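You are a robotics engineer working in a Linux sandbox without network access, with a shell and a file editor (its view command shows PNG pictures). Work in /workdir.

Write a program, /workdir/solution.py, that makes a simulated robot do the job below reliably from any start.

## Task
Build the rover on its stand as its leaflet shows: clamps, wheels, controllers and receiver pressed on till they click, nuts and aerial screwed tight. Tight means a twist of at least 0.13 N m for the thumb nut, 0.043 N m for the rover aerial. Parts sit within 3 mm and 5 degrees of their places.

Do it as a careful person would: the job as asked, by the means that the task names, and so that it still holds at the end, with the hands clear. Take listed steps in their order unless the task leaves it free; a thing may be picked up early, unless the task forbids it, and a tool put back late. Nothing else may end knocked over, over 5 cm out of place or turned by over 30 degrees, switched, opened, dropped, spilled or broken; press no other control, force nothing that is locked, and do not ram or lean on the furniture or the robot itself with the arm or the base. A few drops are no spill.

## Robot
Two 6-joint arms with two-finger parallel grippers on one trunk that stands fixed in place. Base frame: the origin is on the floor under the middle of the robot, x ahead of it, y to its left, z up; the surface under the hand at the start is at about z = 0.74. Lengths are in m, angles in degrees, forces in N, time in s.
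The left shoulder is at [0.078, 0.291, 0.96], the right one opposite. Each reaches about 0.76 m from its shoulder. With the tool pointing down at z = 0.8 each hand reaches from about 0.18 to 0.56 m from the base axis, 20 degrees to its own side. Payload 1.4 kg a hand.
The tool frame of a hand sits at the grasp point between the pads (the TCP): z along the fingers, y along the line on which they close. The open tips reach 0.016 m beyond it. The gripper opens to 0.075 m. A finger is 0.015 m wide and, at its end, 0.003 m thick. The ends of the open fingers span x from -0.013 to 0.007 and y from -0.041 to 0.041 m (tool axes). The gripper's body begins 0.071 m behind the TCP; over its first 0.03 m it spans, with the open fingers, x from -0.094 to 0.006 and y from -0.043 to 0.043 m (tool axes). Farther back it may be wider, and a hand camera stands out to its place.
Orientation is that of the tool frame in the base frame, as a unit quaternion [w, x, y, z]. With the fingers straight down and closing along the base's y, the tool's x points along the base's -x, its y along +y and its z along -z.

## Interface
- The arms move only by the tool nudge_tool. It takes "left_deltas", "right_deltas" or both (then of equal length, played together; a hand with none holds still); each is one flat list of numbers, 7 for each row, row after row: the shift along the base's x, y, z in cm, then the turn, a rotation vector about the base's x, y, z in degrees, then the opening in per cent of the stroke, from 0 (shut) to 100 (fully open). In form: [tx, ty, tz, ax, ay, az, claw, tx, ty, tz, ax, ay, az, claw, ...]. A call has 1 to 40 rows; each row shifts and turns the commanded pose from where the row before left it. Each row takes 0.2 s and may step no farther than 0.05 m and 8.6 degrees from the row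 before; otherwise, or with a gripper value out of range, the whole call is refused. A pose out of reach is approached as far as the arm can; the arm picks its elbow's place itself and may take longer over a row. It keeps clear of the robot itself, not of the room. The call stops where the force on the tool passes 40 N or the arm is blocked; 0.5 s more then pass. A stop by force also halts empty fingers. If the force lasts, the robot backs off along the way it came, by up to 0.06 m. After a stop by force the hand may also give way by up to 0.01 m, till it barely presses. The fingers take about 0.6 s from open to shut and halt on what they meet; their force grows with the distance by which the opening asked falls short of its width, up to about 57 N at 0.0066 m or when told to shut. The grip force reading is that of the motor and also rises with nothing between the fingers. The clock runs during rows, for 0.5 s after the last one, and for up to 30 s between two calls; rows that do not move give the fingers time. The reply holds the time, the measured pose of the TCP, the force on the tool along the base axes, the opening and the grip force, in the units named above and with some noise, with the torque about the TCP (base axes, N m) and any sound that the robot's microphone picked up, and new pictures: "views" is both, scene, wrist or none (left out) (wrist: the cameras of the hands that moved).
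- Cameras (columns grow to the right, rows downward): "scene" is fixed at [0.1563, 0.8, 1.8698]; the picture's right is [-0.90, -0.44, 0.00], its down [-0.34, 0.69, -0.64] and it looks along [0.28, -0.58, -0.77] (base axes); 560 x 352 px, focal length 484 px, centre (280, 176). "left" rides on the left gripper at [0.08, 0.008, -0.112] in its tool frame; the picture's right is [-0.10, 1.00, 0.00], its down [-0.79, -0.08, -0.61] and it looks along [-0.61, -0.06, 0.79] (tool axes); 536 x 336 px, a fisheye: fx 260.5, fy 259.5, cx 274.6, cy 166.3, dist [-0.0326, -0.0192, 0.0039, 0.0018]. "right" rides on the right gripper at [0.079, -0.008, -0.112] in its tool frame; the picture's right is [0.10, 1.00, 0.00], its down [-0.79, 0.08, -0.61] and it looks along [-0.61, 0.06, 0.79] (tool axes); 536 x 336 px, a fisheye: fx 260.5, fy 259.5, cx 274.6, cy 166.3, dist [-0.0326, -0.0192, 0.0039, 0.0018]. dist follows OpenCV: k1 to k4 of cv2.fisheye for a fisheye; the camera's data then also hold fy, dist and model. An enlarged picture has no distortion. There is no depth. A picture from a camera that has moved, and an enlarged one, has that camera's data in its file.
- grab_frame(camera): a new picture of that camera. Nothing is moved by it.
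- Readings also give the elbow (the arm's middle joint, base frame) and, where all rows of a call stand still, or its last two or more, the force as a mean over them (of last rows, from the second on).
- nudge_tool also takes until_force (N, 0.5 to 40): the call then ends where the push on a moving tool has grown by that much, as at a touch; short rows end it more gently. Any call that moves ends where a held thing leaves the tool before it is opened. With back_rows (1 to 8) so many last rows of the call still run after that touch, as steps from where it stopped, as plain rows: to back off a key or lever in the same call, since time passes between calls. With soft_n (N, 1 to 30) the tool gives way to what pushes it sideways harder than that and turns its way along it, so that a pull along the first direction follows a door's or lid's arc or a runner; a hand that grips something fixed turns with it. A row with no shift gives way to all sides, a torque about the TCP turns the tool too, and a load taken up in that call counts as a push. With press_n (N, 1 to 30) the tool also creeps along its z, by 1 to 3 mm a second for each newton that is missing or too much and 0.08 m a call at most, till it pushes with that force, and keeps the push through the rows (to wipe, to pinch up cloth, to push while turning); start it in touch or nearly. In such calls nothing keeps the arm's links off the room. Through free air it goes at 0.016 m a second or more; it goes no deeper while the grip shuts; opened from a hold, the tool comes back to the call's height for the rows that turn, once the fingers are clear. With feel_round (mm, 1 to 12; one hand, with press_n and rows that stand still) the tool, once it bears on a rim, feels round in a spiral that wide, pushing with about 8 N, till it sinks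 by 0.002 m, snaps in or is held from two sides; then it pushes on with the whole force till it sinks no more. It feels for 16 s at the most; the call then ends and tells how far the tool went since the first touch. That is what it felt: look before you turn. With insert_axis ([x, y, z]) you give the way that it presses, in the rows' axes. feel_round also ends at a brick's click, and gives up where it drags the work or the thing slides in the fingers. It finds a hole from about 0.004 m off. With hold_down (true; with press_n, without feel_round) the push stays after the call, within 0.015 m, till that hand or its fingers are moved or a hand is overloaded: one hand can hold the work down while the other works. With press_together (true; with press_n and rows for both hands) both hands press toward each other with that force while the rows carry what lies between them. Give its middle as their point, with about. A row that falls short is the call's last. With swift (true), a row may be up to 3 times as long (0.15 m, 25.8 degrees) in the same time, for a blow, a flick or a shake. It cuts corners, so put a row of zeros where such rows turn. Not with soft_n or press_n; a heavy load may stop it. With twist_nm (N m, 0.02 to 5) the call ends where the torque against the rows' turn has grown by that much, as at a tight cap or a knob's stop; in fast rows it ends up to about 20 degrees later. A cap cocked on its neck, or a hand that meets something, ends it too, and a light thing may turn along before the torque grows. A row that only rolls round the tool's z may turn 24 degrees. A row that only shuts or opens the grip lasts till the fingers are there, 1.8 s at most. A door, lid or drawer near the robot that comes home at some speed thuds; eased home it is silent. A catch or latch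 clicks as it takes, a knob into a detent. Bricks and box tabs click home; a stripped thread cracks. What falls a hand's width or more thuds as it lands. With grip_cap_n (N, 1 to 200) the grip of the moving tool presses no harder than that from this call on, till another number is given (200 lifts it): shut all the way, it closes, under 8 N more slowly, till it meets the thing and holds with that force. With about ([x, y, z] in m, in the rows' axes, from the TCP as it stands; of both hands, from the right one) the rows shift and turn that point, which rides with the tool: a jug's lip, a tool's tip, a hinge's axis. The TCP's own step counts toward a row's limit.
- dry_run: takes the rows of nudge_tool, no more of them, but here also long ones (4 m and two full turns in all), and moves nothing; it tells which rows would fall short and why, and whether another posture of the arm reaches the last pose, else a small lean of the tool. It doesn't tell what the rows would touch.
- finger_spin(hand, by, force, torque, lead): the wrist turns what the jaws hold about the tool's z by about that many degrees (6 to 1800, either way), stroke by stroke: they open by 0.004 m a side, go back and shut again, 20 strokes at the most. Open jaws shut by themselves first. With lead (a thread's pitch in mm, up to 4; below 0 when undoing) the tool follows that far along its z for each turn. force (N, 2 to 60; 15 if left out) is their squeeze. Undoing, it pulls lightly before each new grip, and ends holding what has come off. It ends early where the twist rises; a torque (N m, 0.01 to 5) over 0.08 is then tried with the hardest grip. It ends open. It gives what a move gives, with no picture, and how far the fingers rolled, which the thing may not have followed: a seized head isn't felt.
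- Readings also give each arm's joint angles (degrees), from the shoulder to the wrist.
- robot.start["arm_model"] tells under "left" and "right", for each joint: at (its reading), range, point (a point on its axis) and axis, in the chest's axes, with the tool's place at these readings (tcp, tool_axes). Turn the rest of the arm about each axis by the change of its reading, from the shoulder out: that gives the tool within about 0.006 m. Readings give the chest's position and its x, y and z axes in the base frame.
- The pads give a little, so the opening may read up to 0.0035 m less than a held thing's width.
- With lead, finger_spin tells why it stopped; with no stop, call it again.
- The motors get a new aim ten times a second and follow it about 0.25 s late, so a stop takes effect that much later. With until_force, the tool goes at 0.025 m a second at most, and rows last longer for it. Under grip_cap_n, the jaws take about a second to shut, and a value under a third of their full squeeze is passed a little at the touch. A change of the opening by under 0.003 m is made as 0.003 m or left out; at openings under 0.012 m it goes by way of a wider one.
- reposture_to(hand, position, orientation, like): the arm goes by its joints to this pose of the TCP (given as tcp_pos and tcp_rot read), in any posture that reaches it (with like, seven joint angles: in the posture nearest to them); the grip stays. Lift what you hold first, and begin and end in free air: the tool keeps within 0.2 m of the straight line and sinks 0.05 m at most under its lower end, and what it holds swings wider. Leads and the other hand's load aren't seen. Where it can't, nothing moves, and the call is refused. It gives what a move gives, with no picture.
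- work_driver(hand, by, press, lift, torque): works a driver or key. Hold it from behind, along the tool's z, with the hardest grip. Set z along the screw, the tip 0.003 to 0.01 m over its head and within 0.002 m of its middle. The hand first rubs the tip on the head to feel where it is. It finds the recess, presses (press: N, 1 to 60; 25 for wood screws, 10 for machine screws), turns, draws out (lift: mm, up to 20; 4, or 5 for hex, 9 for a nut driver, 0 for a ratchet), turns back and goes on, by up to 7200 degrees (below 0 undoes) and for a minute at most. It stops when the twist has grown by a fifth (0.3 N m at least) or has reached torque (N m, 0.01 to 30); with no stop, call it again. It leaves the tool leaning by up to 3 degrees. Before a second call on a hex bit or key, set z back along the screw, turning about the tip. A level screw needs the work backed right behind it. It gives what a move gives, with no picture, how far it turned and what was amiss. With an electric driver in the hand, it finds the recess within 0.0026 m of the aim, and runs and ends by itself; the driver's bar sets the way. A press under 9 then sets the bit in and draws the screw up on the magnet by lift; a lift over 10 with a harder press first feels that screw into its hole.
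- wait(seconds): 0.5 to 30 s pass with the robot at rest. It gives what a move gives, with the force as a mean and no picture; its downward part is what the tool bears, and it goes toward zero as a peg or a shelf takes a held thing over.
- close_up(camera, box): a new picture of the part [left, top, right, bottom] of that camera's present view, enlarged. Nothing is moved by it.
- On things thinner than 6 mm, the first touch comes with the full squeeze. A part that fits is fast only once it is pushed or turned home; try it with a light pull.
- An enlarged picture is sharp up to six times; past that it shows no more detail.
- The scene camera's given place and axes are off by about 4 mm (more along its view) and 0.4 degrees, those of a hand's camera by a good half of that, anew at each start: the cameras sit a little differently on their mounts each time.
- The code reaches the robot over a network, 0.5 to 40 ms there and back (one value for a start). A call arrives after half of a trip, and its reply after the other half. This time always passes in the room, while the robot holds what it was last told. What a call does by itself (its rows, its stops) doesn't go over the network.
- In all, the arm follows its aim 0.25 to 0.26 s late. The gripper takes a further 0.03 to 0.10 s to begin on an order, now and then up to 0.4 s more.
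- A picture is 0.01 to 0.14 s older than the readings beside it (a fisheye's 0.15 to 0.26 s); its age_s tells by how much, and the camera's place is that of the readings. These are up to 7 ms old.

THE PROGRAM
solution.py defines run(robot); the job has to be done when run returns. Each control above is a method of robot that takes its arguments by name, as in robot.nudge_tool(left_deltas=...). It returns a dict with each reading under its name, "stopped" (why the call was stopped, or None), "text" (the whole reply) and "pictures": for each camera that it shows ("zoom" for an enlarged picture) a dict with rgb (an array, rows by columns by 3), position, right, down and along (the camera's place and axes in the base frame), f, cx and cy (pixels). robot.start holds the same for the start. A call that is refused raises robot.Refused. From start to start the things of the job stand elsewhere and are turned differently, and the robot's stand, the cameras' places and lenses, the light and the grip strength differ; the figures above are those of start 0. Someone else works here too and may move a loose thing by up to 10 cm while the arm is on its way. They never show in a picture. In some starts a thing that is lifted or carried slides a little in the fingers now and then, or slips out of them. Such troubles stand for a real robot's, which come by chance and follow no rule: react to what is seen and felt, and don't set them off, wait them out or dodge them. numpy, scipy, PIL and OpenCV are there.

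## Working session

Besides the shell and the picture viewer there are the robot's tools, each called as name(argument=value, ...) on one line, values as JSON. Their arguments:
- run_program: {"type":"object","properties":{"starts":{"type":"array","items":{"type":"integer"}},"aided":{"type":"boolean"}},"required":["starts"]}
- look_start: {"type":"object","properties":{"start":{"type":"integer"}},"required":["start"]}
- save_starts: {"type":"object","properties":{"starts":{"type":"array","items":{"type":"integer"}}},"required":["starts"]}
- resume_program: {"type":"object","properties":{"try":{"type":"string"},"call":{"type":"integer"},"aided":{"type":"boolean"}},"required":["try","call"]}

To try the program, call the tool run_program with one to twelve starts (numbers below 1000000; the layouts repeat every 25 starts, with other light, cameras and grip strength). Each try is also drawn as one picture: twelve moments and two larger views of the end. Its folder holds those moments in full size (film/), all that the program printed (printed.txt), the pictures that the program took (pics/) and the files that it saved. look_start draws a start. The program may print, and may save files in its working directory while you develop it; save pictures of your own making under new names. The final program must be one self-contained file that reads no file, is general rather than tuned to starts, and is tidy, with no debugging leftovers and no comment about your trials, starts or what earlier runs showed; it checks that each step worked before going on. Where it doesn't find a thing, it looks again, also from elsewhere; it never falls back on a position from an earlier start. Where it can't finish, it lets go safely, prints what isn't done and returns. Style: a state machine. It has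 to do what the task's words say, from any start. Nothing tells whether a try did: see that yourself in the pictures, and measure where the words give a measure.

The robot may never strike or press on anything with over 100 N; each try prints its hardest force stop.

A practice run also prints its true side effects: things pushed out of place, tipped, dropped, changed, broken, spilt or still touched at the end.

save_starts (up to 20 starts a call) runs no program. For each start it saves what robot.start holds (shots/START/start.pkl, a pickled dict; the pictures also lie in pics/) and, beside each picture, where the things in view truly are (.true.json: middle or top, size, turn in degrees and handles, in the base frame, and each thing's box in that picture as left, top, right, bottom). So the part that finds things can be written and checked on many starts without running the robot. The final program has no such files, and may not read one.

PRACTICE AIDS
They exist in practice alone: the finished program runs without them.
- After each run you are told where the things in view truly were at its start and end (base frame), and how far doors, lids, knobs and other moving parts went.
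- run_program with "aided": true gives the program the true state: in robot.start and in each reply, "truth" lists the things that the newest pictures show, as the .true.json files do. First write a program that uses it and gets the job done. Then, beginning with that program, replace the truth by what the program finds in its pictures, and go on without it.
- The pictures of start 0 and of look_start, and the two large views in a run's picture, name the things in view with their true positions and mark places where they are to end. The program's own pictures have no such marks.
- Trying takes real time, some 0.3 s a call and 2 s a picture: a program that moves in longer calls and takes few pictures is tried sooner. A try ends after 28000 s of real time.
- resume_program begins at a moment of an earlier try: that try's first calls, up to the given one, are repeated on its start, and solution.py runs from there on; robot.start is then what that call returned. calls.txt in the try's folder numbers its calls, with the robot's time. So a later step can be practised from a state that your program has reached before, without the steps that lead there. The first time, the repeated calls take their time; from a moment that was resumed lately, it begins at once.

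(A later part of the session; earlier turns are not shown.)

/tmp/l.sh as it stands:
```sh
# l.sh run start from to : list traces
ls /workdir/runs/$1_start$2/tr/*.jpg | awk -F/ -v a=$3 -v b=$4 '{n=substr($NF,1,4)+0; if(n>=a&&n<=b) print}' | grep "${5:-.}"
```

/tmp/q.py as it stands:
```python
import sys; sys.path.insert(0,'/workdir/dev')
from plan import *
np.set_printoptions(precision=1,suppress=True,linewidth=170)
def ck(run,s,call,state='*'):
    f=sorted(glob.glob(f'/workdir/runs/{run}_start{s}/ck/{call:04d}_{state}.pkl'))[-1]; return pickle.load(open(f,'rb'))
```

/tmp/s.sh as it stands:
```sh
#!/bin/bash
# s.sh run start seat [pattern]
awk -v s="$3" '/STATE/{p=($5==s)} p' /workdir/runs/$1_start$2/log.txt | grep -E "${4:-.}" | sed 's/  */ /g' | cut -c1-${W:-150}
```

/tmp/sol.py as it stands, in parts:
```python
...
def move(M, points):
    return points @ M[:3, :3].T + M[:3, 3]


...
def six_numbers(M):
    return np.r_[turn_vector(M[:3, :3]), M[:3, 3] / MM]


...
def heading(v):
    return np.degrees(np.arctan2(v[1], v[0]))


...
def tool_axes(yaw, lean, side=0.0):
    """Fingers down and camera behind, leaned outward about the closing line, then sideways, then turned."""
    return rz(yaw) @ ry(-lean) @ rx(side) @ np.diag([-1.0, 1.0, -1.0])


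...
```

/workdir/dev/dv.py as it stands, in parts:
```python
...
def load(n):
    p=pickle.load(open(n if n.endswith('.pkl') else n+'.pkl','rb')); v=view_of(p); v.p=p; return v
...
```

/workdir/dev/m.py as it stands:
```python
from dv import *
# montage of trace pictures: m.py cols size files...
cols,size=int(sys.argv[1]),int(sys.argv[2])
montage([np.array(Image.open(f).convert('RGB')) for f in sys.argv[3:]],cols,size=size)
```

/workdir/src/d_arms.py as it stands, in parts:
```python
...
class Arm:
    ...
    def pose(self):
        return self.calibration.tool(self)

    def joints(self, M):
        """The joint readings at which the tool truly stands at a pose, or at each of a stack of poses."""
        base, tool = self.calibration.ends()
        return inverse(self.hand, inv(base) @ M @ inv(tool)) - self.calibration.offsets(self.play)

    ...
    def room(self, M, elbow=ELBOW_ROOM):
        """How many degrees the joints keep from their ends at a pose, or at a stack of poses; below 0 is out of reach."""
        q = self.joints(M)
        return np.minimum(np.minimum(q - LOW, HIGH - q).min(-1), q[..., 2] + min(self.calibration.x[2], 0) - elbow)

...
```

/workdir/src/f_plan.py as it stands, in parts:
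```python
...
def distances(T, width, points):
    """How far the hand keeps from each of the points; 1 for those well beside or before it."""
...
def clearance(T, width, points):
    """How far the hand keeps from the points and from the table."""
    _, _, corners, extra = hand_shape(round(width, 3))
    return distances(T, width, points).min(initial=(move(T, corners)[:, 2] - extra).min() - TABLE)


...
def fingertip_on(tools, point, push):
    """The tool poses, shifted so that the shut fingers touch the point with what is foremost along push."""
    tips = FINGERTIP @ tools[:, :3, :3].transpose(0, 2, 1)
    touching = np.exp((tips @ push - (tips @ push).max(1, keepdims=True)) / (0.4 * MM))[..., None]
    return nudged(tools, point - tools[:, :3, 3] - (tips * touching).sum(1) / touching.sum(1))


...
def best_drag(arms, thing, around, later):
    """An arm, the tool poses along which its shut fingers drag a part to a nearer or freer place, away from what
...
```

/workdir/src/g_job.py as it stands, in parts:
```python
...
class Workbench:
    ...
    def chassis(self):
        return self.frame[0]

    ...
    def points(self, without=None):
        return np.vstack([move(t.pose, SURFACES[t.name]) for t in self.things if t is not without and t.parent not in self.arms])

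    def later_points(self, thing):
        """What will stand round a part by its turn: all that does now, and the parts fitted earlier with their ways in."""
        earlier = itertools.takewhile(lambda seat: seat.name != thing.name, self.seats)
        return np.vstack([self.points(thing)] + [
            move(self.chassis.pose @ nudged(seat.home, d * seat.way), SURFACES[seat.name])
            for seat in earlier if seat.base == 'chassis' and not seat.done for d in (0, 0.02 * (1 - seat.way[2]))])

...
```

View /tmp/a.png

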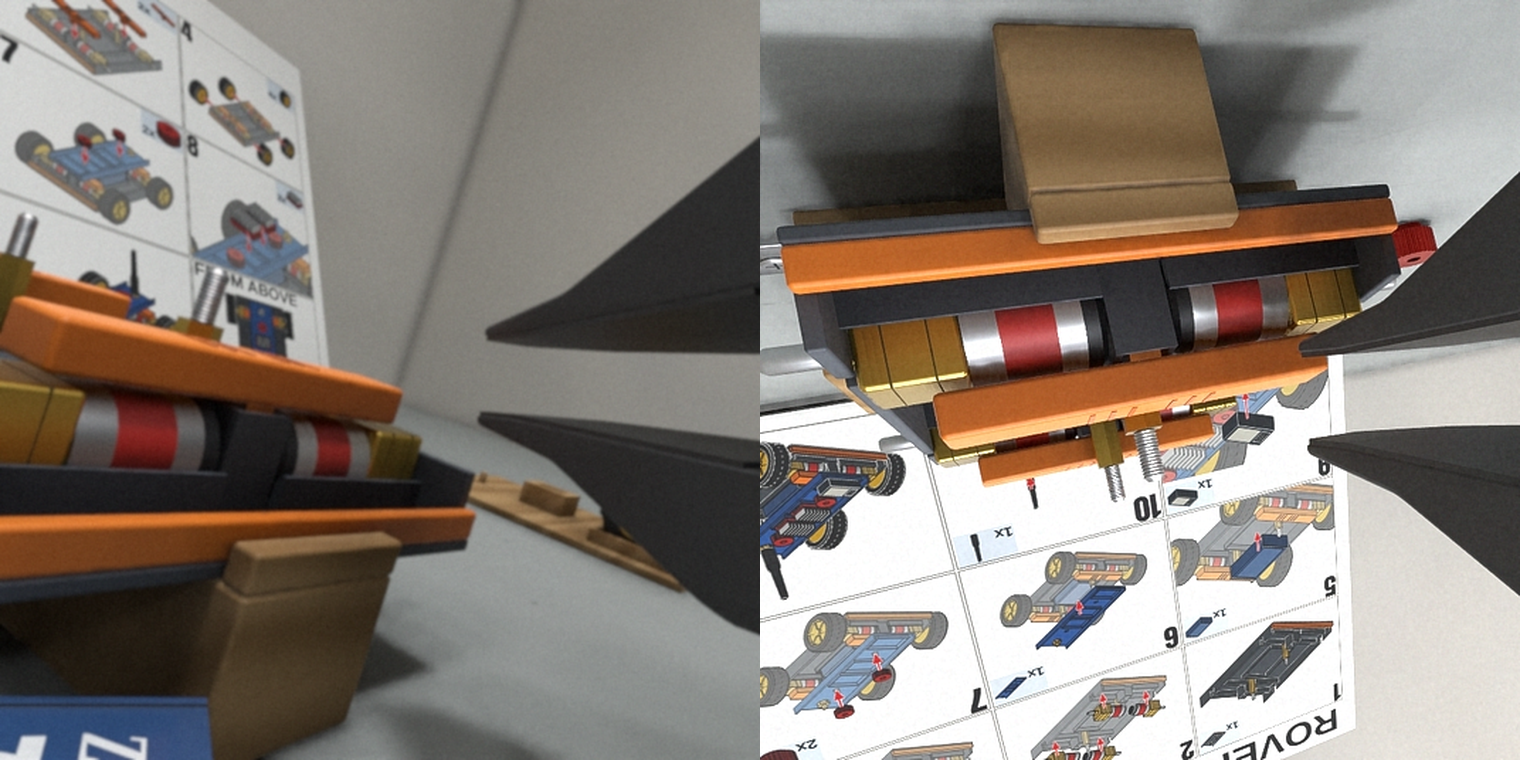

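```bash
cd /workdir/dev; ls ../runs/028_start52/film; python - <<'E'
from PIL import Image
a=Image.open('../runs/028_start55/film/06_838s.png'); print(a.size)
E
/tmp/l.sh 028 55 388 470 chassis | head -12;  /tmp/l.sh 028 52 507 600 chassis | head -12
```

```text
00_0s.png
01_77s.png
02_148s.png
03_242s.png
04_377s.png
05_589s.png
06_907s.png
07_1122s.png
08_1381s.png
09_1699s.png
10_2091s.png
11_2551s.png
(640, 400)
/workdir/runs/028_start55/tr/0404_chassis.jpg
/workdir/runs/028_start55/tr/0406_chassis.jpg
/workdir/runs/028_start55/tr/0416_chassis.jpg
/workdir/runs/028_start55/tr/0420_chassis.jpg
/workdir/runs/028_start55/tr/0422_chassis.jpg
/workdir/runs/028_start55/tr/0433_chassis.jpg
/workdir/runs/028_start55/tr/0448_chassis.jpg
/workdir/runs/028_start55/tr/0451_chassis.jpg
/workdir/runs/028_start55/tr/0466_chassis.jpg
/workdir/runs/028_start52/tr/0521_chassis.jpg
/workdir/runs/028_start52/tr/0569_chassis.jpg
/workdir/runs/028_start52/tr/0572_chassis.jpg
/workdir/runs/028_start52/tr/0586_chassis.jpg
/workdir/runs/028_start52/tr/0590_chassis.jpg
/workdir/runs/028_start52/tr/0594_chassis.jpg
```

```bash
cd /workdir/dev; python - <<'E'
import pickle
from PIL import Image
ims=[]
for f in ['55/tr/0404','55/tr/0420','55/tr/0451','52/tr/0521','52/tr/0569','52/tr/0590']:
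    t=pickle.load(open('../runs/028_start'+f+'_chassis.pkl','rb')); im=Image.fromarray(t['rgb']).rotate(180)
    ims.append(im.resize((520,520),Image.LANCZOS))
W=Image.new('RGB',(1560,1040)); [W.paste(i,(520*(k%3),520*(k//3))) for k,i in enumerate(ims)]; W.save('/tmp/a.png')
E
```

```text
(no output)
```

View /tmp/a.png

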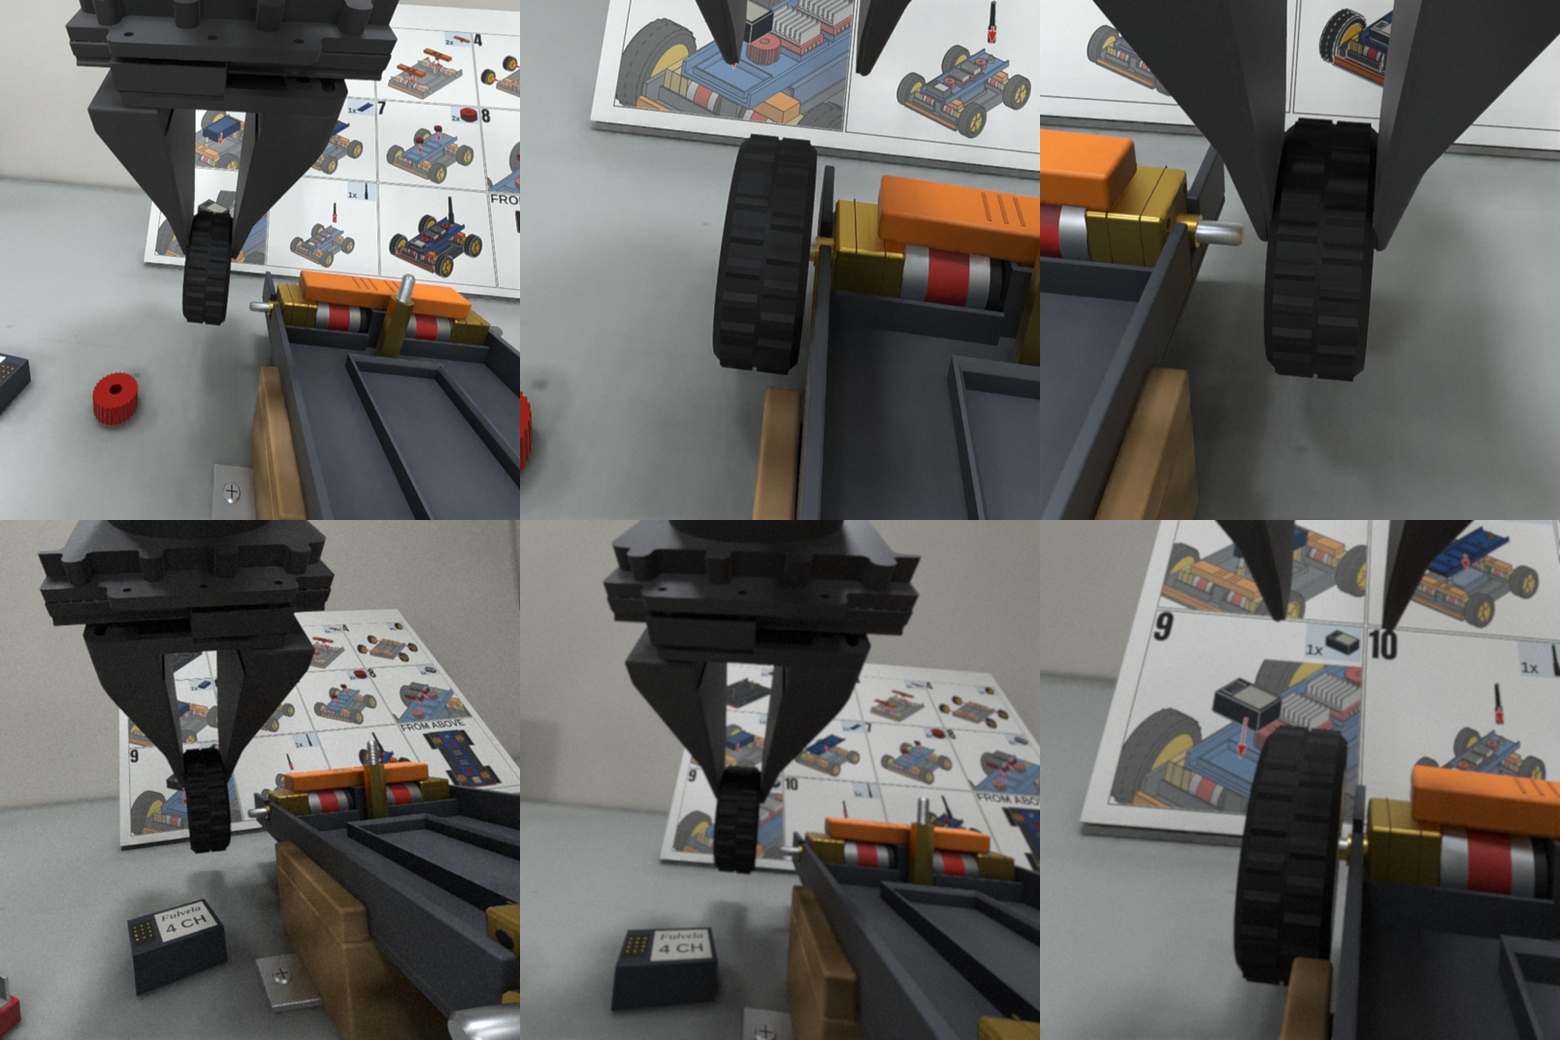

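```bash
cd /workdir/dev; for s in 55 52; do grep STATE ../runs/028_start$s/log.txt | grep -E "fit (8|9|10) "; done; /tmp/l.sh 028 55 480 640 chassis | xargs -n1 basename | tr '\n' ' '; echo;  /tmp/l.sh 028 52 640 860 chassis | xargs -n1 basename | tr '\n' ' '
```

```text
[494 844s] STATE fit 8 wheel
[536 915s] STATE fit 9 wheel
[576 977s] STATE fit 10 battery
[660 1113s] STATE fit 8 wheel
[702 1179s] STATE fit 9 wheel
[738 1234s] STATE fit 10 battery
0482_chassis.jpg 0496_chassis.jpg 0498_chassis.jpg 0508_chassis.jpg 0513_chassis.jpg 0516_chassis.jpg 0524_chassis.jpg 0538_chassis.jpg 0540_chassis.jpg 0550_chassis.jpg 0554_chassis.jpg 0556_chassis.jpg 0564_chassis.jpg 0578_chassis.jpg 0580_chassis.jpg 0592_chassis.jpg 0596_chassis.jpg 0636_chassis.jpg 0638_chassis.jpg 
0648_chassis.jpg 0662_chassis.jpg 0664_chassis.jpg 0674_chassis.jpg 0679_chassis.jpg 0681_chassis.jpg 0689_chassis.jpg 0704_chassis.jpg 0706_chassis.jpg 0713_chassis.jpg 0717_chassis.jpg 0719_chassis.jpg 0727_chassis.jpg 0740_chassis.jpg 0742_chassis.jpg 0757_chassis.jpg 0761_chassis.jpg 0775_chassis.jpg 0777_chassis.jpg 0793_chassis.jpg 0797_chassis.jpg 0810_chassis.jpg 0813_chassis.jpg 0832_chassis.jpg 0851_chassis.jpg 
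```

```bash
cd /workdir/dev; python - <<'E'
import pickle
from PIL import Image
ims=[]
for f in ['55/tr/0496','55/tr/0538','55/tr/0578','52/tr/0662','52/tr/0704','52/tr/0740']:
    t=pickle.load(open('../runs/028_start'+f+'_chassis.pkl','rb')); im=Image.fromarray(t['rgb']).rotate(180)
    ims.append(im.resize((400,400),Image.LANCZOS))
W=Image.new('RGB',(1200,800)); [W.paste(i,(400*(k%3),400*(k//3))) for k,i in enumerate(ims)]; W.save('/tmp/a.png')
E
```

```text
(no output)
```

View /tmp/a.png

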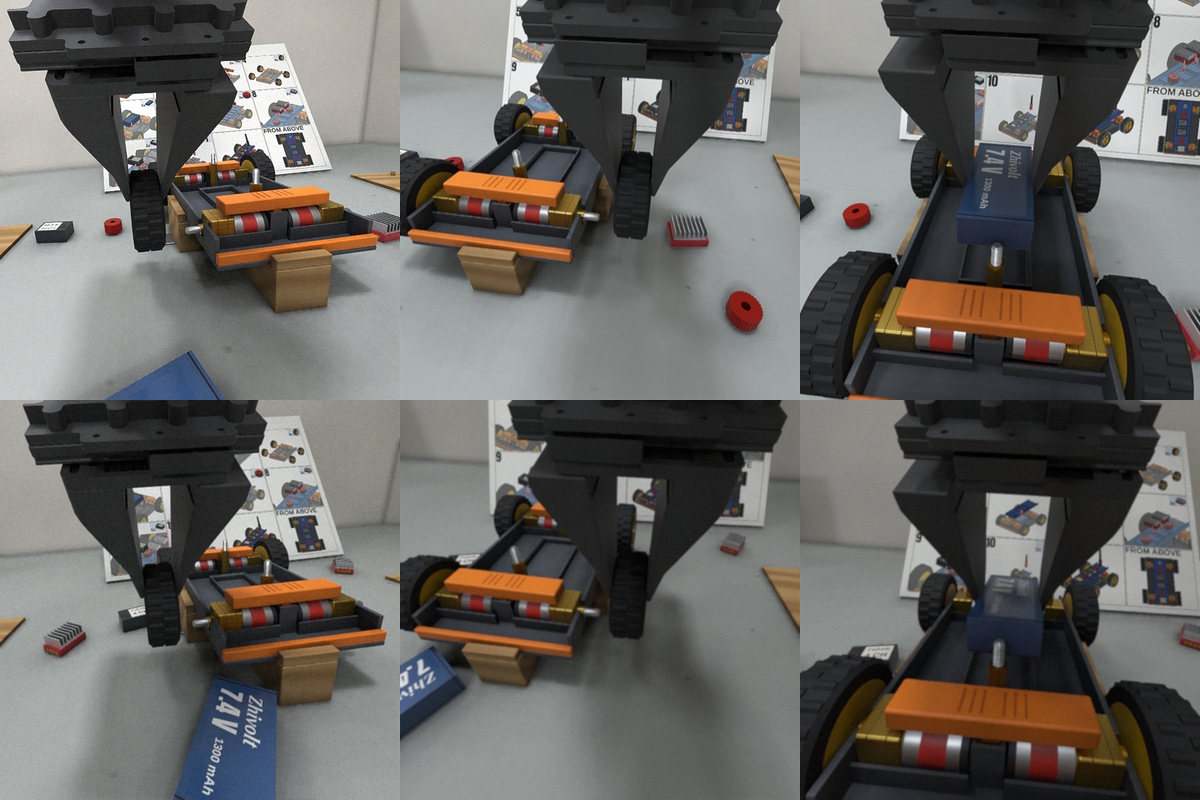

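```bash
cd /workdir; grep -E "TROUBLE|SKIPPED" runs/028_start58/log.txt | sed 's/  */ /g' | cut -c1-100 | awk '{k=$3" "$4" "$5" "$6" "$7" "$8; if(k!=p) print; p=k}'; grep -E "found (chassis|controller)" runs/028_start58/log.txt | grep -v see | cut -c1-120; grep -B8 -A1 "missed the clamp" runs/028_start58/log.txt | sed 's/  */ /g' | cut -c1-150
```

```text
[465 881s] TROUBLE the fingers missed the clamp
[515 1047s] SKIPPED 4 clamp
[1140 1999s] TROUBLE the nut does not go into its seat
[1332 2387s] TROUBLE the controller is out of reach
[1332 2387s] SKIPPED 15 controller
[1438 2574s] TROUBLE the receiver does not go into its seat
[13 6s]    found chassis [ 599.81 -129.91  772.54] 0.77
[13 6s]    found controller [ 735.56 -103.39  739.95] 0.48
[13 6s]    found controller [ 485.26 -220.01  739.99] 0.46
[117 220s]    found controller [ 736.18 -107.16  740.01] 0.5
[151 280s]    found controller [ 737.16 -109.8   739.96] 0.48
[183 340s]    found controller [ 737.34 -109.85  739.99] 0.47
[221 402s]    found controller [ 736.25 -110.28  739.96] 0.49
[454 852s] STATE inspect 4 clamp
[456 866s] see clamp found 0.48 sure 0.39 surprise 1.0 moved [-0.15 0.22 0.6 3.81 4.31 0.09]
[456 866s] see clamp found 0.57 sure 0.51 surprise 4.2 moved [ 0.68 1.15 0.02 -0.8 1.35 -2.04]
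[456 866s] STATE plan 4 clamp
[456 866s] ROUTE right 8.9 1.94 [ 399.01 -197.66 746.15]
[456 866s] STATE take 4 clamp
[459 874s] see clamp found 0.56 sure 0.49 surprise 8.6 moved [-0.57 0.78 -0.08 2.11 -2.81 -0.19]
[465 881s] grip 0.0 for 8.9 [-1.14 -0.92 0.23 0.8 -1.88 8.29]
[465 881s] TROUBLE the fingers missed the clamp
[465 881s] STATE recover 4 clamp
--
[481 920s] STATE inspect 4 clamp
[483 933s] see clamp found 0.49 sure 0.39 surprise 1.8 moved [-0.33 0.35 0.38 3.31 4.86 -0.02]
[483 933s] see clamp found 0.6 sure 0.53 surprise 7.1 moved [ 0.29 1.94 0.03 -1.12 1.08 -2.42]
[483 933s] STATE plan 4 clamp
[483 933s] ROUTE right 8.9 2.53 [ 412.08 -188.47 745.66]
[483 933s] STATE take 4 clamp
[486 939s] see clamp found 0.57 sure 0.48 surprise 9.2 moved [ 0.63 -0.81 0.03 2.78 -1.94 -0.53]
[488 943s] grip 14.9 for 8.9 [-0.19 0.39 0.22 -1.06 -0.39 1.09]
[488 943s] TROUBLE the fingers missed the clamp
[488 943s] STATE recover 4 clamp
--
[490 946s] STATE inspect 4 clamp
[492 954s] see clamp found 0.49 sure 0.42 surprise 2.6 moved [-0.02 0. -0.86 1.79 1.36 1.84]
[492 954s] see clamp found 0.4 sure 0.35 surprise 12.4 moved [-0.59 -1.22 -0.21 -4.78 -3.66 1.19]
[492 954s] STATE plan 4 clamp
[492 954s] ROUTE right 8.9 3.38 [ 416.65 -189.05 749.94]
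[492 954s] STATE take 4 clamp
[495 963s] see clamp found 0.61 sure 0.51 surprise 2.1 moved [-0.47 0.3 -0.08 0.9 -0.04 -0.23]
[497 967s] grip 14.9 for 8.9 [-0.05 0.24 -0. -0.4 -0.16 1.21]
[497 967s] TROUBLE the fingers missed the clamp
[497 967s] STATE recover 4 clamp
```

View /workdir/runs/028_start58/film/00_0s.png

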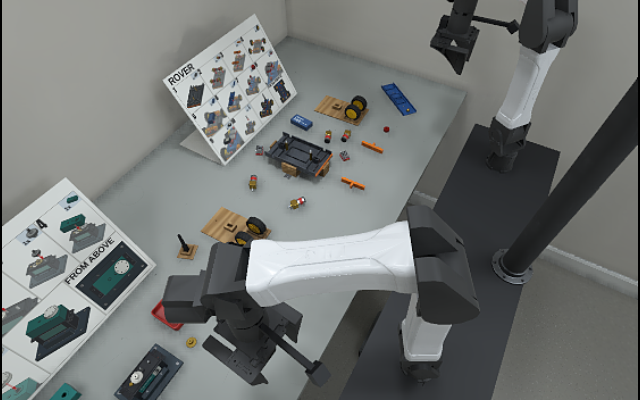

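```bash
cd /workdir; sed -n '1,400p' runs/028_start58/log.txt | grep -E "dragged|STATE drag|see controller|TROUBLE" | sed 's/  */ /g' | cut -c1-150 | head -30; /tmp/l.sh 028 58 90 230 | xargs -n1 basename | tr '\n' ' '; W=150 /tmp/s.sh 028 58 4 "see clamp|dragged|grip|ROUTE" | head -40
```

```text
[60 121s] STATE drag None None
[64 134s] see controller found 0.65 sure 0.44 surprise 1.3 moved [ 0.15 -0.22 3.68 2.59 0.28 -0.46]
[64 134s] STATE drag None None
[77 156s] dragged 0.0 [ 0.17 -0.01 -0.14 2.56 -2.67 0.13] [-77.94 45. 0. ]
[82 165s] STATE drag None None
[85 170s] see controller found 0.0 sure 0.0 surprise 0.0 moved [0. 0. 0. 0. 0. 0.]
[89 181s] see controller found 0.82 sure 0.68 surprise 1.1 moved [-0.06 -0.13 -2.53 0.38 -0.91 0.96]
[89 181s] STATE drag None None
[100 208s] dragged 2.5 [ 3.27 0.34 4.03 -5.83 37.96 4.97] [ 0.51 -114.74 1.95]
[117 220s] STATE drag None None
[120 231s] see controller found 0.0 sure 0.0 surprise 0.0 moved [0. 0. 0. 0. 0. 0.]
[124 242s] see controller found 0.84 sure 0.72 surprise 1.1 moved [-0.03 -0.09 -3.39 0.37 -1.89 0.85]
[124 242s] STATE drag None None
[127 257s] see controller found 0.8 sure 0.16 surprise 7.4 moved [ 0.06 -0.23 0.2 -0.17 1.03 3.13]
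[134 266s] dragged 2.5 [ 1.66 0.86 2.47 -7.22 28.54 -4.04] [ 0.44 -87.52 1.09]
[151 280s] STATE drag None None
[154 289s] see controller found 0.0 sure 0.0 surprise 0.0 moved [0. 0. 0. 0. 0. 0.]
[158 300s] see controller found 0.81 sure 0.67 surprise 1.3 moved [-0.09 -0.11 -3.91 -0.43 -0.84 0.82]
[158 300s] STATE drag None None
[161 317s] see controller found 0.79 sure 0.13 surprise 5.9 moved [ 0.02 -0.25 0.02 0.89 -0.97 2.75]
[166 326s] dragged 2.5 [ 1.79 0.4 3.15 -7.44 29.37 -2.38] [ 0.4 -86.2 1.31]
[183 340s] STATE drag None None
[186 350s] see controller found 0.0 sure 0.0 surprise 0.0 moved [0. 0. 0. 0. 0. 0.]
[190 361s] see controller found 0.82 sure 0.7 surprise 1.5 moved [-0.09 -0.09 -4.48 -0.45 -1.16 0.91]
[190 361s] STATE drag None None
[193 376s] see controller found 0.86 sure 0.38 surprise 6.5 moved [ 0.22 -0.15 -0.08 -0.06 0.46 2.95]
[204 389s] dragged 2.5 [ 2. 0.58 3.31 -6.6 30.98 -5.73] [ 0.14 -87.43 0.72]
[301 528s] see controller found 0.84 sure 0.46 surprise 2.9 moved [ 0.31 -0.14 6.93 -3.24 1.03 0.15]
[378 646s] see controller found 0.83 sure 0.53 surprise 0.7 moved [ 0. 0.3 1.33 -1.84 0.85 0.08]
[418 751s] STATE drag 4 clamp
0105_round.jpg 0120_controller.jpg 0124_controller.jpg 0127_controller.jpg 0139_round.jpg 0154_controller.jpg 0158_controller.jpg 0161_controller.jpg 0171_round.jpg 0186_controller.jpg 0190_controller.jpg 0193_controller.jpg 0209_round.jpg 0223_battery.jpg 0223_clamp.jpg 0223_motor.jpg 0223_nut.jpg 0223_rack.jpg 0223_wheel.jpg 0223x_clamp.jpg 0223x_motor.jpg 0223x_wheel.jpg 0226_motor.jpg [376 632s] ROUTE right 8.9 staged 0.93 [ 409.15 -125.8 747.94]
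[378 646s] see clamp found 0.86 sure 0.82 surprise 1.7 moved [ 0.22 -0.07 0.34 0.19 -0.44 -1.44]
[378 646s] see clamp found 0.78 sure 0.61 surprise 0.6 moved [ 0.53 0.52 0.03 -0.18 0.02 -0.42]
[378 646s] ROUTE right 8.9 staged 1.65 [ 409.34 -126.25 746.66]
[381 664s] see clamp found 0.81 sure 0.77 surprise 3.0 moved [ 0.14 0.13 -0.08 0.96 -0.54 -1.95]
[385 669s] grip 8.0 for 8.9 [-0.02 -0.14 0.26 0.94 0.27 1.27]
[388 672s] see clamp found 0.84 sure 0.83 surprise 5.8 moved [ 1.64 -0.86 0.19 0.28 0.14 -0.54]
[388 672s] see clamp found 0.88 sure 0.86 surprise 1.8 moved [ 1.49 -0.04 0.29 0.42 0.15 -0.71]
[390 678s] see clamp found 0.92 sure 0.9 surprise 2.6 moved [ 0.14 -0.71 0.31 -0.6 -0.43 -0.4 ]
[395 685s] ROUTE right 8.9 1.47 [ 478.38 -428.81 746.6 ]
[397 696s] see clamp found 0.95 sure 0.91 surprise 6.5 moved [-0.07 0.86 -0.24 -1.97 0.39 -2.43]
[397 696s] see clamp found 0.79 sure 0.66 surprise 4.0 moved [-0.41 1.91 0.02 -0.02 -0.16 -0.68]
[397 696s] ROUTE right 8.9 staged 2.41 [ 425.09 -304.91 746.18]
[399 711s] see clamp found 0.85 sure 0.81 surprise 1.8 moved [ 0.3 -0.15 -0.06 0.65 1.56 -0.76]
[399 711s] ROUTE right 8.9 staged 1.75 [ 425.74 -303.36 747.34]
[402 720s] see clamp found 0.89 sure 0.85 surprise 1.3 moved [-0.25 -0.1 -0.14 0.49 -1.04 -1.43]
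[406 726s] grip 8.0 for 8.9 [ 0.15 0.06 -0.08 0.09 0.21 0.54]
[409 728s] see clamp found 0.81 sure 0.78 surprise 2.1 moved [-0.14 0.28 -0.19 0.77 -0.23 -0.76]
[409 728s] see clamp found 0.86 sure 0.82 surprise 0.4 moved [-0.5 -0.75 -0.27 0.59 -0.28 -0.51]
[411 733s] see clamp found 0.81 sure 0.8 surprise 5.8 moved [ 0.92 -1.35 0.12 -0.04 -0.37 -0.12]
[411 733s] see clamp found 0.86 sure 0.84 surprise 0.9 moved [ 0.83 -0.43 0.17 -0.34 0.18 0.38]
[416 740s] ROUTE right 8.9 2.07 [ 437.53 -269.27 746.36]
[418 751s] see clamp found 0.96 sure 0.9 surprise 10.5 moved [-0.37 0.9 0.01 -1.27 0.09 -3. ]
[418 751s] see clamp found 0.82 sure 0.7 surprise 5.0 moved [-0.99 1.93 0.01 0.03 -0.12 -0.8 ]
[420 763s] see clamp found 0.97 sure 0.94 surprise 33.8 moved [-1.14 1.97 0.06 0.32 0.12 -1.75]
[425 769s] dragged 0.0 [ 0.16 0.89 0.35 -4.42 1.84 -0.26] [-15. 25.98 0. ]
[429 776s] ROUTE right 8.9 1.76 [ 423.56 -240.13 747.24]
[431 789s] see clamp found 0.97 sure 0.92 surprise 7.3 moved [-0.22 0.78 0.24 -1.19 -1.02 -2.5 ]
[431 789s] see clamp found 0.8 sure 0.67 surprise 3.7 moved [-0.58 1.79 -0. 0.02 -0.08 -0.61]
[433 802s] see clamp found 0.76 sure 0.73 surprise 7.3 moved [-0.08 -0.45 0.04 0.82 3.29 -2.4 ]
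[438 808s] dragged 0.0 [ 0.21 0.79 0.11 -2.21 1.49 0.7 ] [-15. 25.98 0. ]
[442 815s] ROUTE right 8.9 0.87 [ 403.03 -219.4 748.77]
[444 828s] see clamp found 0.5 sure 0.4 surprise 7.2 moved [ 0.07 0.69 0.49 3.07 5.55 -2.82]
[444 828s] see clamp found 0.63 sure 0.58 surprise 11.5 moved [ 1.26 2.3 0. 0.83 -1.6 -2.88]
[446 840s] see clamp found 0.41 sure 0.36 surprise 26.3 moved [-0.37 0.82 -0.21 -5.72 -4.55 3.83]
[450 846s] dragged 0.0 [-0.38 -0.24 -0.07 1.17 -3.19 6.38] [ 0. 30. 0.]
[454 852s] ROUTE right 8.9 0.88 [ 403.72 -198.89 748.78]
[456 866s] see clamp found 0.48 sure 0.39 surprise 1.0 moved [-0.15 0.22 0.6 3.81 4.31 0.09]
[456 866s] see clamp found 0.57 sure 0.51 surprise 4.2 moved [ 0.68 1.15 0.02 -0.8 1.35 -2.04]
[456 866s] ROUTE right 8.9 1.94 [ 399.01 -197.66 746.15]
```

```bash
cd /workdir/dev; A=../runs/028_start58/tr; python m.py 3 430 $A/0089_controller.jpg $A/0105_round.jpg $A/0124_controller.jpg $A/0127_controller.jpg $A/0444_clamp.jpg $A/0456x_clamp.jpg
```

```text
(no output)
```

View /tmp/a.png

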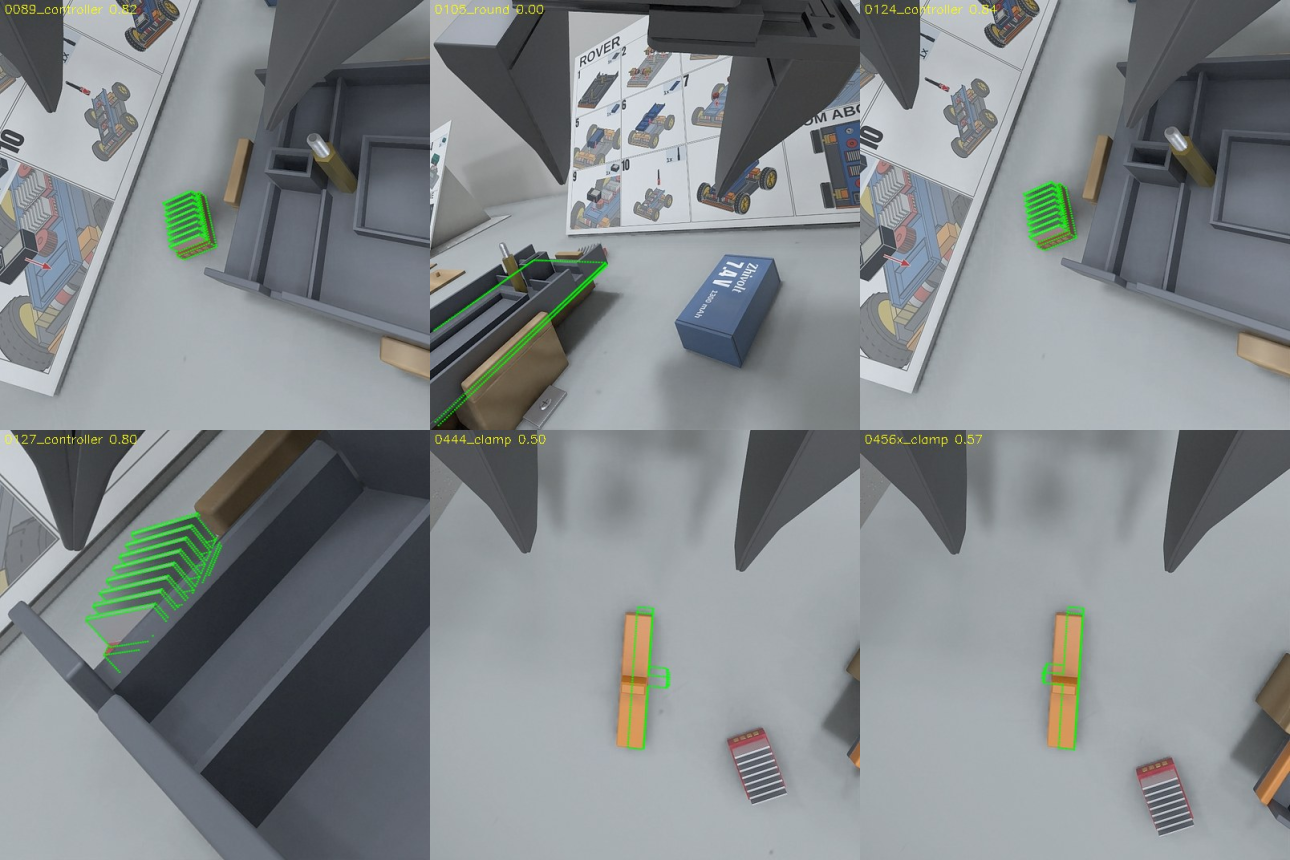

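```bash
cd /workdir/dev; cat plan.py | head -40; cat > /tmp/t.py <<'E'
exec(open('/tmp/q.py').read())
b=ck('028',58,124,'drag'); t=b.chosen
C=b.chassis.pose
print(heading(C[:,0]), six_numbers(inv(C)@t.pose))
arm,path,force=best_drag(b.arms,t,b.points(t),b.later_points(t))
print(arm.hand,force,len(path))
P=b.points(t)
for M in path[::2]:
    d=distances(M,0.0,P); i=d.argmin()
    print(move(inv(C),move(M,PAD))/MM,'lean',np.degrees(np.arccos(-M[2,2])).round(),'yaw',heading(M[:,2]).round(),'clear',(d[i]/MM).round(1),'at',move(inv(C),P[i])/MM,'tool',move(inv(M),P[i])/MM,arm.joints(M))
E
python /tmp/t.py; sed -n '128,134p' ../runs/028_start58/calls.txt | cut -c1-260
```

```text
from harness import *
from i_machine import *
import g_job
builtins.say=lambda *a:None
class Fake:
    def __init__(s,n): s.start=pickle.load(open(f'/workdir/shots/{n}/start.pkl','rb'))
def world(n):
    cks=sorted(glob.glob(f'/workdir/runs/{os.environ.get("RUN","020")}_start{n}/ck/*_choose.pkl'))
    if cks:
        w=pickle.load(open(cks[0],'rb'))
        for a in w.arms: a.tried=[]; a.adrift=False
        return w
    f=f'/tmp/world{n}.pkl'
    if os.path.exists(f): return pickle.load(open(f,'rb'))
    w=Builder(Fake(n)); w.park=lambda a:None
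    rgb,ff,c,P=pickle.load(open(sorted(glob.glob(f'/workdir/runs/*_start{n}/overview.pkl'))[-1],'rb'))
    g_job.overview=lambda r:View(rgb,ff,c,P); builtins.keep=lambda *a:None
    t0=time.time(); w.look_from_above(); print('survey',time.time()-t0,w.missing()); del w.park; w.robot=None
    for a in w.arms: a.robot=None
    pickle.dump(w,open(f,'wb')); return w
def desc(T): return f"lean{np.degrees(np.arccos(-T[2,2])):3.0f} az{heading(T[:,2]):4.0f}"
def frc(a,T,push,pt):
    F=[(f,a.straightest(T,push,pt,f)) for f in PRESSES]; F=[(f,np.linalg.norm(np.cross(v,push))/f) for f,(v,e) in F if e<=0.7] or [(0,0)]
    return f'{max([0]+[f for f,s in F if s<0.01])}/{F[-1][0]}N@{F[-1][1]:.2f}'
def bd(w,t):
    d=best_drag(w.arms,t,w.points(t),w.later_points(t)); print('   force',d and d[2]); return d and (d[0],d[1][0],d[1][-1])
def tidy(w):
    tried=[]
    while 1:
        t0=time.time()
        parts=[t for t in w.things if t.name in GRIPS and t.rest is not None and t.name!='wheel']
        t=next((t for t in sorted(parts,key=lambda t:stretch(t.pose[:3,3])) if tried.count(t.name)<4 and w.awkward(t)),None)
        if t is None: print(f'tidy done {time.time()-t0:.1f}s'); return
        tried.append(t.name); d=bd(w,t)
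        print(f' TIDY {t.name} {np.round(t.pose[:2,3]*1000)} {time.time()-t0:.1f}s',d and f'{d[0].hand[0]} {desc(d[1])} {desc(d[2])} {np.round((d[2]-d[1])[:2,3]*1000)}',flush=True)
        if d: t.put(nudged(t.pose,(d[2]-d[1])[:3,3]))
        else: tried+=[t.name]*4
if __name__=='__main__':
  for n in sys.argv[1:]:
    w=world(int(n)); print('start',n,w.chassis.pose[:2,3]*1000)
0.09438734085926925 [ -0.1  -0.  120.3 136.8  20.6 -31.7]
right 2.5 16
[133.8  28.7  -8.3] lean 49.0 yaw 20.0 clear -2.4 at [61.  -6.  20.3] tool [  6.8 -31.4 -68.4] [13.1 82.8 32.1 14.5 86.  59.7]
[133.9  16.8  -8.3] lean 49.0 yaw 21.0 clear -0.0 at [98.4  2.4  4.7] tool [  6.5 -13.9 -26.4] [11.7 82.4 33.  14.3 83.8 57.7]
[133.8   5.1  -8.1] lean 48.0 yaw 17.0 clear 0.3 at [98.4 -7.2  4.7] tool [  6.8 -14.  -25.4] [11.5 80.6 35.4 14.3 86.8 56.4]
[133.8  -6.5  -8. ] lean 46.0 yaw 12.0 clear 0.8 at [ 57.5 -49.3  15.6] tool [  1.8 -49.  -65.2] [11.6 81.  32.7 18.7 90.8 56.5]
[133.8 -18.3  -7.9] lean 46.0 yaw 10.0 clear 0.5 at [ 52.6 -52.1  15.6] tool [ 11.  -46.  -66.7] [10.8 80.  34.5 18.2 91.2 54.9]
[133.7 -30.2  -7.8] lean 45.0 yaw 7.0 clear 0.9 at [ 88.  -49.3  15.6] tool [  0.4 -21.5 -39.4] [10.3 78.6 37.  17.4 93.  54.5]
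[133.9 -42.4  -7.9] lean 44.0 yaw 9.0 clear 0.4 at [ 88.  -52.1  15.6] tool [  8.4 -15.4 -38.4] [ 8.7 79.8 33.9 20.5 90.6 54.5]
[133.8 -54.4  -7.9] lean 44.0 yaw 9.0 clear 9.1 at [ 88.  -52.1  15.6] tool [ 17.1  -7.2 -37.1] [ 7.5 78.9 35.9 19.5 89.8 53.7]
128 258.3 s nudge_tool
129 259.0 s nudge_tool
130 259.8 s nudge_tool
131 260.5 s nudge_tool
132 261.5 s nudge_tool
133 262.4 s nudge_tool
134 266.2 s nudge_tool
```

```bash
cd /workdir/dev; cat > /tmp/t.py <<'E'
exec(open('/tmp/q.py').read())
b=ck('028',58,124,'drag'); t=b.chosen
C=b.chassis.pose
P=b.points(t); P=P[np.linalg.norm(P-t.pose[:3,3],axis=1)<0.3]
G=list(itertools.product(range(-30,91,10),range(30,71,4),range(-120,121,10)))
TT=np.array([pose(tool_axes(y,l)@rz(r)) for y,l,r in G])
for x,y,z in [(136,28,-16),(145,28,-16),(136,0,-16),(145,0,-16),(136,-30,-16),(136,-60,-16),(140,44,-24),(140,0,-24),(140,60,-16),(160,20,-24)]:
    p=move(C,np.array([x,y,z])*MM); T=fingertip_on(TT,p,-UP)
    for arm in b.arms:
        r=arm.room(T); ok=np.where(r>1)[0]
        if len(ok)==0: continue
        c=np.array([clearance(T[i],0.0,P) for i in ok])/MM
        o=np.argsort(-c)[:3]
        print((x,y,z),arm.hand,len(ok),[(G[ok[i]],round(c[i],1),round(r[ok[i]])) for i in o])
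E
python /tmp/t.py | sed 's/np.float64//g'
```

```text
(136, 28, -16) right 847 [((20, 50, -50), (-2.9), 2), ((20, 50, -60), (-2.9), 7), ((20, 50, 70), (-4.0), 6)]
(145, 28, -16) right 682 [((20, 54, -50), (-3.7), 7), ((20, 54, 70), (-5.0), 9), ((20, 54, -60), (-5.4), 11)]
(136, 0, -16) right 965 [((10, 46, 60), (1.1), 3), ((0, 46, 60), (0.9), 8), ((10, 46, 70), (0.4), 9)]
(145, 0, -16) right 825 [((40, 54, -30), (3.5), 1), ((40, 54, -40), (0.0), 8), ((0, 50, 60), (-0.1), 12)]
(136, -30, -16) right 1089 [((20, 50, -20), (6.3), 9), ((20, 50, -30), (4.5), 12), ((30, 50, -20), (3.7), 6)]
(136, -60, -16) right 1184 [((30, 50, 90), (16.5), 9), ((20, 46, 80), (16.5), 10), ((10, 42, 70), (15.8), 3)]
(140, 44, -24) right 681 [((30, 50, -60), (-6.1), 2), ((30, 54, -40), (-7.5), 5), ((-10, 58, 30), (-7.6), 2)]
(140, 0, -24) right 895 [((40, 54, -30), (-3.6), 7), ((30, 54, -10), (-3.9), 5), ((0, 46, 60), (-4.2), 3)]
(140, 60, -16) right 608 [((40, 54, -50), (-3.6), 4), ((10, 58, -70), (-4.7), 4), ((30, 50, -70), (-5.1), 2)]
(160, 20, -24) right 476 [((20, 58, -40), (-8.6), 2), ((10, 54, 70), (-10.9), 4), ((20, 58, -50), (-11.8), 5)]
```

```bash
cd /workdir; ls shots | sort -n | tr '\n' ' '; ls shots/12 shots/12/pics; python - <<'E'
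import json,glob,numpy as np
for n in range(25):
    fs=glob.glob(f'/workdir/shots/{n}/**/*.true.json',recursive=True)
    T={}
    for f in fs:
        d=json.load(open(f))
        for t in (d['things'] if isinstance(d,dict) else d): T[t['name']]=t
    if n==0: print(list(T), list(T.values())[0])
E
```

```text
0 1 2 3 4 5 6 7 8 9 10 11 ['gear motor', 'rover battery', 'rover deck', 'rover wheel', 'motor clamp', 'thumb nut', 'motor controller'] {'name': 'gear motor', 'centre': [0.53, -0.283, 0.75], 'size': [0.02, 0.02, 0.057], 'yaw': 72.0, 'tilt': 90, 'foot_top_z': [0.74, 0.76], 'box': [80, 177, 100, 191]}ls: cannot access 'shots/12': No such file or directory
ls: cannot access 'shots/12/pics': No such file or directory
```

```bash
cd /workdir; grep -h "TROUBLE" runs/02[5-8]_start*/log.txt | sed 's/^\[[^]]*\] *//' | sed 's/[0-9.]\+/N/g' | cut -c1-110 | sort | uniq -c | sort -rn | head -30; grep -l "left the tool" runs/*/log.txt | head -30 | tr '\n' ' '; python - <<'E'
import glob,numpy as np
D=[]
for f in glob.glob('/workdir/runs/028_start*/calls.txt'):
    L=[l.split() for l in open(f) if l[0].isdigit()]
    D+=[float(b[1])-float(a[1]) for a,b in zip(L,L[1:]) if b[3].startswith('reposture')]
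print(len(D),np.percentile(D,[5,25,50,75,95]))
E
```

```text
     20 TROUBLE the seat of the controller cannot be seen
     19 TROUBLE the left arm fell short
     19 TROUBLE the controller is out of reach
     14 TROUBLE the right arm stopped in row N (right hand): the force on the tool passed its limit at N N (the readin
     14 TROUBLE the right arm fell short
     13 TROUBLE the receiver does not go into its seat
     10 TROUBLE the right arm stopped in row N (right hand): the arm was blocked; the commanded pose is now the measur
      9 TROUBLE the seat of the receiver cannot be seen
      9 TROUBLE the nut does not go into its seat
      9 TROUBLE the aerial is out of reach
      4 TROUBLE the wheel sits badly in the fingers
      3 TROUBLE the motor sits badly in the fingers
      3 TROUBLE the fingers missed the clamp
      2 TROUBLE the right arm stopped in row N (right hand): the held thing left the tool; the commanded pose is now t
      2 TROUBLE the right arm stopped in row N (right hand): the arm was blocked (forearm on something outside); the c
      2 TROUBLE the controller does not go into its seat
      2 TROUBLE the clamp does not go into its seat
      2 TROUBLE the aerial sits badly in the fingers
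      1 TROUBLE the seat of the nut cannot be seen
      1 TROUBLE the motor does not go into its seat
      1 TROUBLE the left arm stopped in row N (left hand): the arm was blocked (arm near the robot's body); the comman
      1 TROUBLE the fingers missed the nut
      1 TROUBLE the fingers missed the deck
      1 TROUBLE the fingers missed the aerial
runs/013_start9/log.txt runs/015_start5/log.txt runs/019_start3/log.txt runs/020_start3/log.txt runs/025_start29/log.txt runs/025_start34/log.txt runs/028_start50/log.txt runs/028_start56/log.txt 144 [0.7   0.7   0.8   3.2   5.685]
```

```bash
cd /workdir; W=140 /tmp/s.sh 028 50 9 | grep -v "see chassis" | head -70
```

```text
[780 1451s] STATE plan 9 wheel
[780 1451s] STATE search 9 wheel
[789 1461s] see round found 0.0 sure 0.0 surprise 0.0 moved [0. 0. 0. 0. 0. 0.]
[791 1465s] see round found 0.0 sure 0.0 surprise 0.0 moved [0. 0. 0. 0. 0. 0.]
[793 1468s] see round found 0.0 sure 0.0 surprise 0.0 moved [0. 0. 0. 0. 0. 0.]
[796 1471s] see round found 0.0 sure 0.0 surprise 0.0 moved [0. 0. 0. 0. 0. 0.]
[798 1474s] see round found 0.0 sure 0.0 surprise 0.0 moved [0. 0. 0. 0. 0. 0.]
[800 1478s] see round found 0.0 sure 0.0 surprise 0.0 moved [0. 0. 0. 0. 0. 0.]
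[802 1480s] see round found 0.0 sure 0.0 surprise 0.0 moved [0. 0. 0. 0. 0. 0.]
[804 1483s] see round found 0.0 sure 0.0 surprise 0.0 moved [0. 0. 0. 0. 0. 0.]
[807 1486s] see round found 0.0 sure 0.0 surprise 0.0 moved [0. 0. 0. 0. 0. 0.]
[811 1497s] see round found 0.0 sure 0.0 surprise 0.0 moved [0. 0. 0. 0. 0. 0.]
[814 1500s] see round found 0.0 sure 0.0 surprise 0.0 moved [0. 0. 0. 0. 0. 0.]
[816 1504s] see round found 0.0 sure 0.0 surprise 0.0 moved [0. 0. 0. 0. 0. 0.]
[818 1506s] see round found 0.0 sure 0.0 surprise 0.0 moved [0. 0. 0. 0. 0. 0.]
[820 1510s] see round found 0.0 sure 0.0 surprise 0.0 moved [0. 0. 0. 0. 0. 0.]
[822 1512s] see round found 0.0 sure 0.0 surprise 0.0 moved [0. 0. 0. 0. 0. 0.]
[825 1515s] see round found 0.0 sure 0.0 surprise 0.0 moved [0. 0. 0. 0. 0. 0.]
[827 1519s] see round found 0.0 sure 0.0 surprise 0.0 moved [0. 0. 0. 0. 0. 0.]
[829 1522s] see round found 0.0 sure 0.0 surprise 0.0 moved [0. 0. 0. 0. 0. 0.]
[829 1522s] STATE finish 9 wheel
[829 1522s] SKIPPED 9 wheel
[829 1522s] STATE choose 9 wheel
```

```bash
cd /workdir; grep -E "left the tool" runs/*/log.txt | grep TROUBLE | sed 's/  */ /g' | cut -c1-130; awk '{n=substr($1,2)+0} n>=590 && n<=780' runs/028_start50/log.txt | grep -E "STATE|wheel|rack|grip|TROUBLE|MISFIT" | grep -v "see chassis" | sed 's/  */ /g' | cut -c1-140 | grep -n "" | sed -n '1,200p' | grep -E "TROUBLE|grip|ROUTE|found [wr]|STATE (fit|take|rec|search|stage)|see rack" | cut -d: -f2- | head -50
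```

```text
runs/013_start9/log.txt:[205 343s] TROUBLE the right arm stopped in row 5 (right hand): the held thing left the tool; the commande
runs/019_start3/log.txt:[74 150s] TROUBLE the left arm stopped in row 5 (left hand): the held thing left the tool; the commanded p
runs/020_start3/log.txt:[77 157s] TROUBLE the left arm stopped in row 19 (left hand): the held thing left the tool; the commanded 
runs/025_start29/log.txt:[108 209s] TROUBLE the right arm stopped in row 4 (right hand): the held thing left the tool; the command
runs/025_start34/log.txt:[199 382s] TROUBLE the right arm stopped in row 4 (right hand): the held thing left the tool; the command
[642 1268s] STATE take 7 wheel
[649 1277s] grip 19.2 for 19.6 [-0.05 0.19 -0.4 -0.39 -0.89 -0.18]
[652 1280s] STATE fit 7 wheel
[694 1334s] STATE take 8 wheel
[699 1342s] grip 19.2 for 19.6 [ 0.14 0.39 0.12 -0.42 0.44 0.21]
[702 1345s] STATE stage 8 wheel
[713 1367s] STATE take 8 wheel
[719 1376s] grip 19.2 for 19.6 [-0.05 -0.11 -0.37 -0.09 -1.09 0.68]
[722 1378s] STATE fit 8 wheel
[780 1451s] STATE search 9 wheel
```

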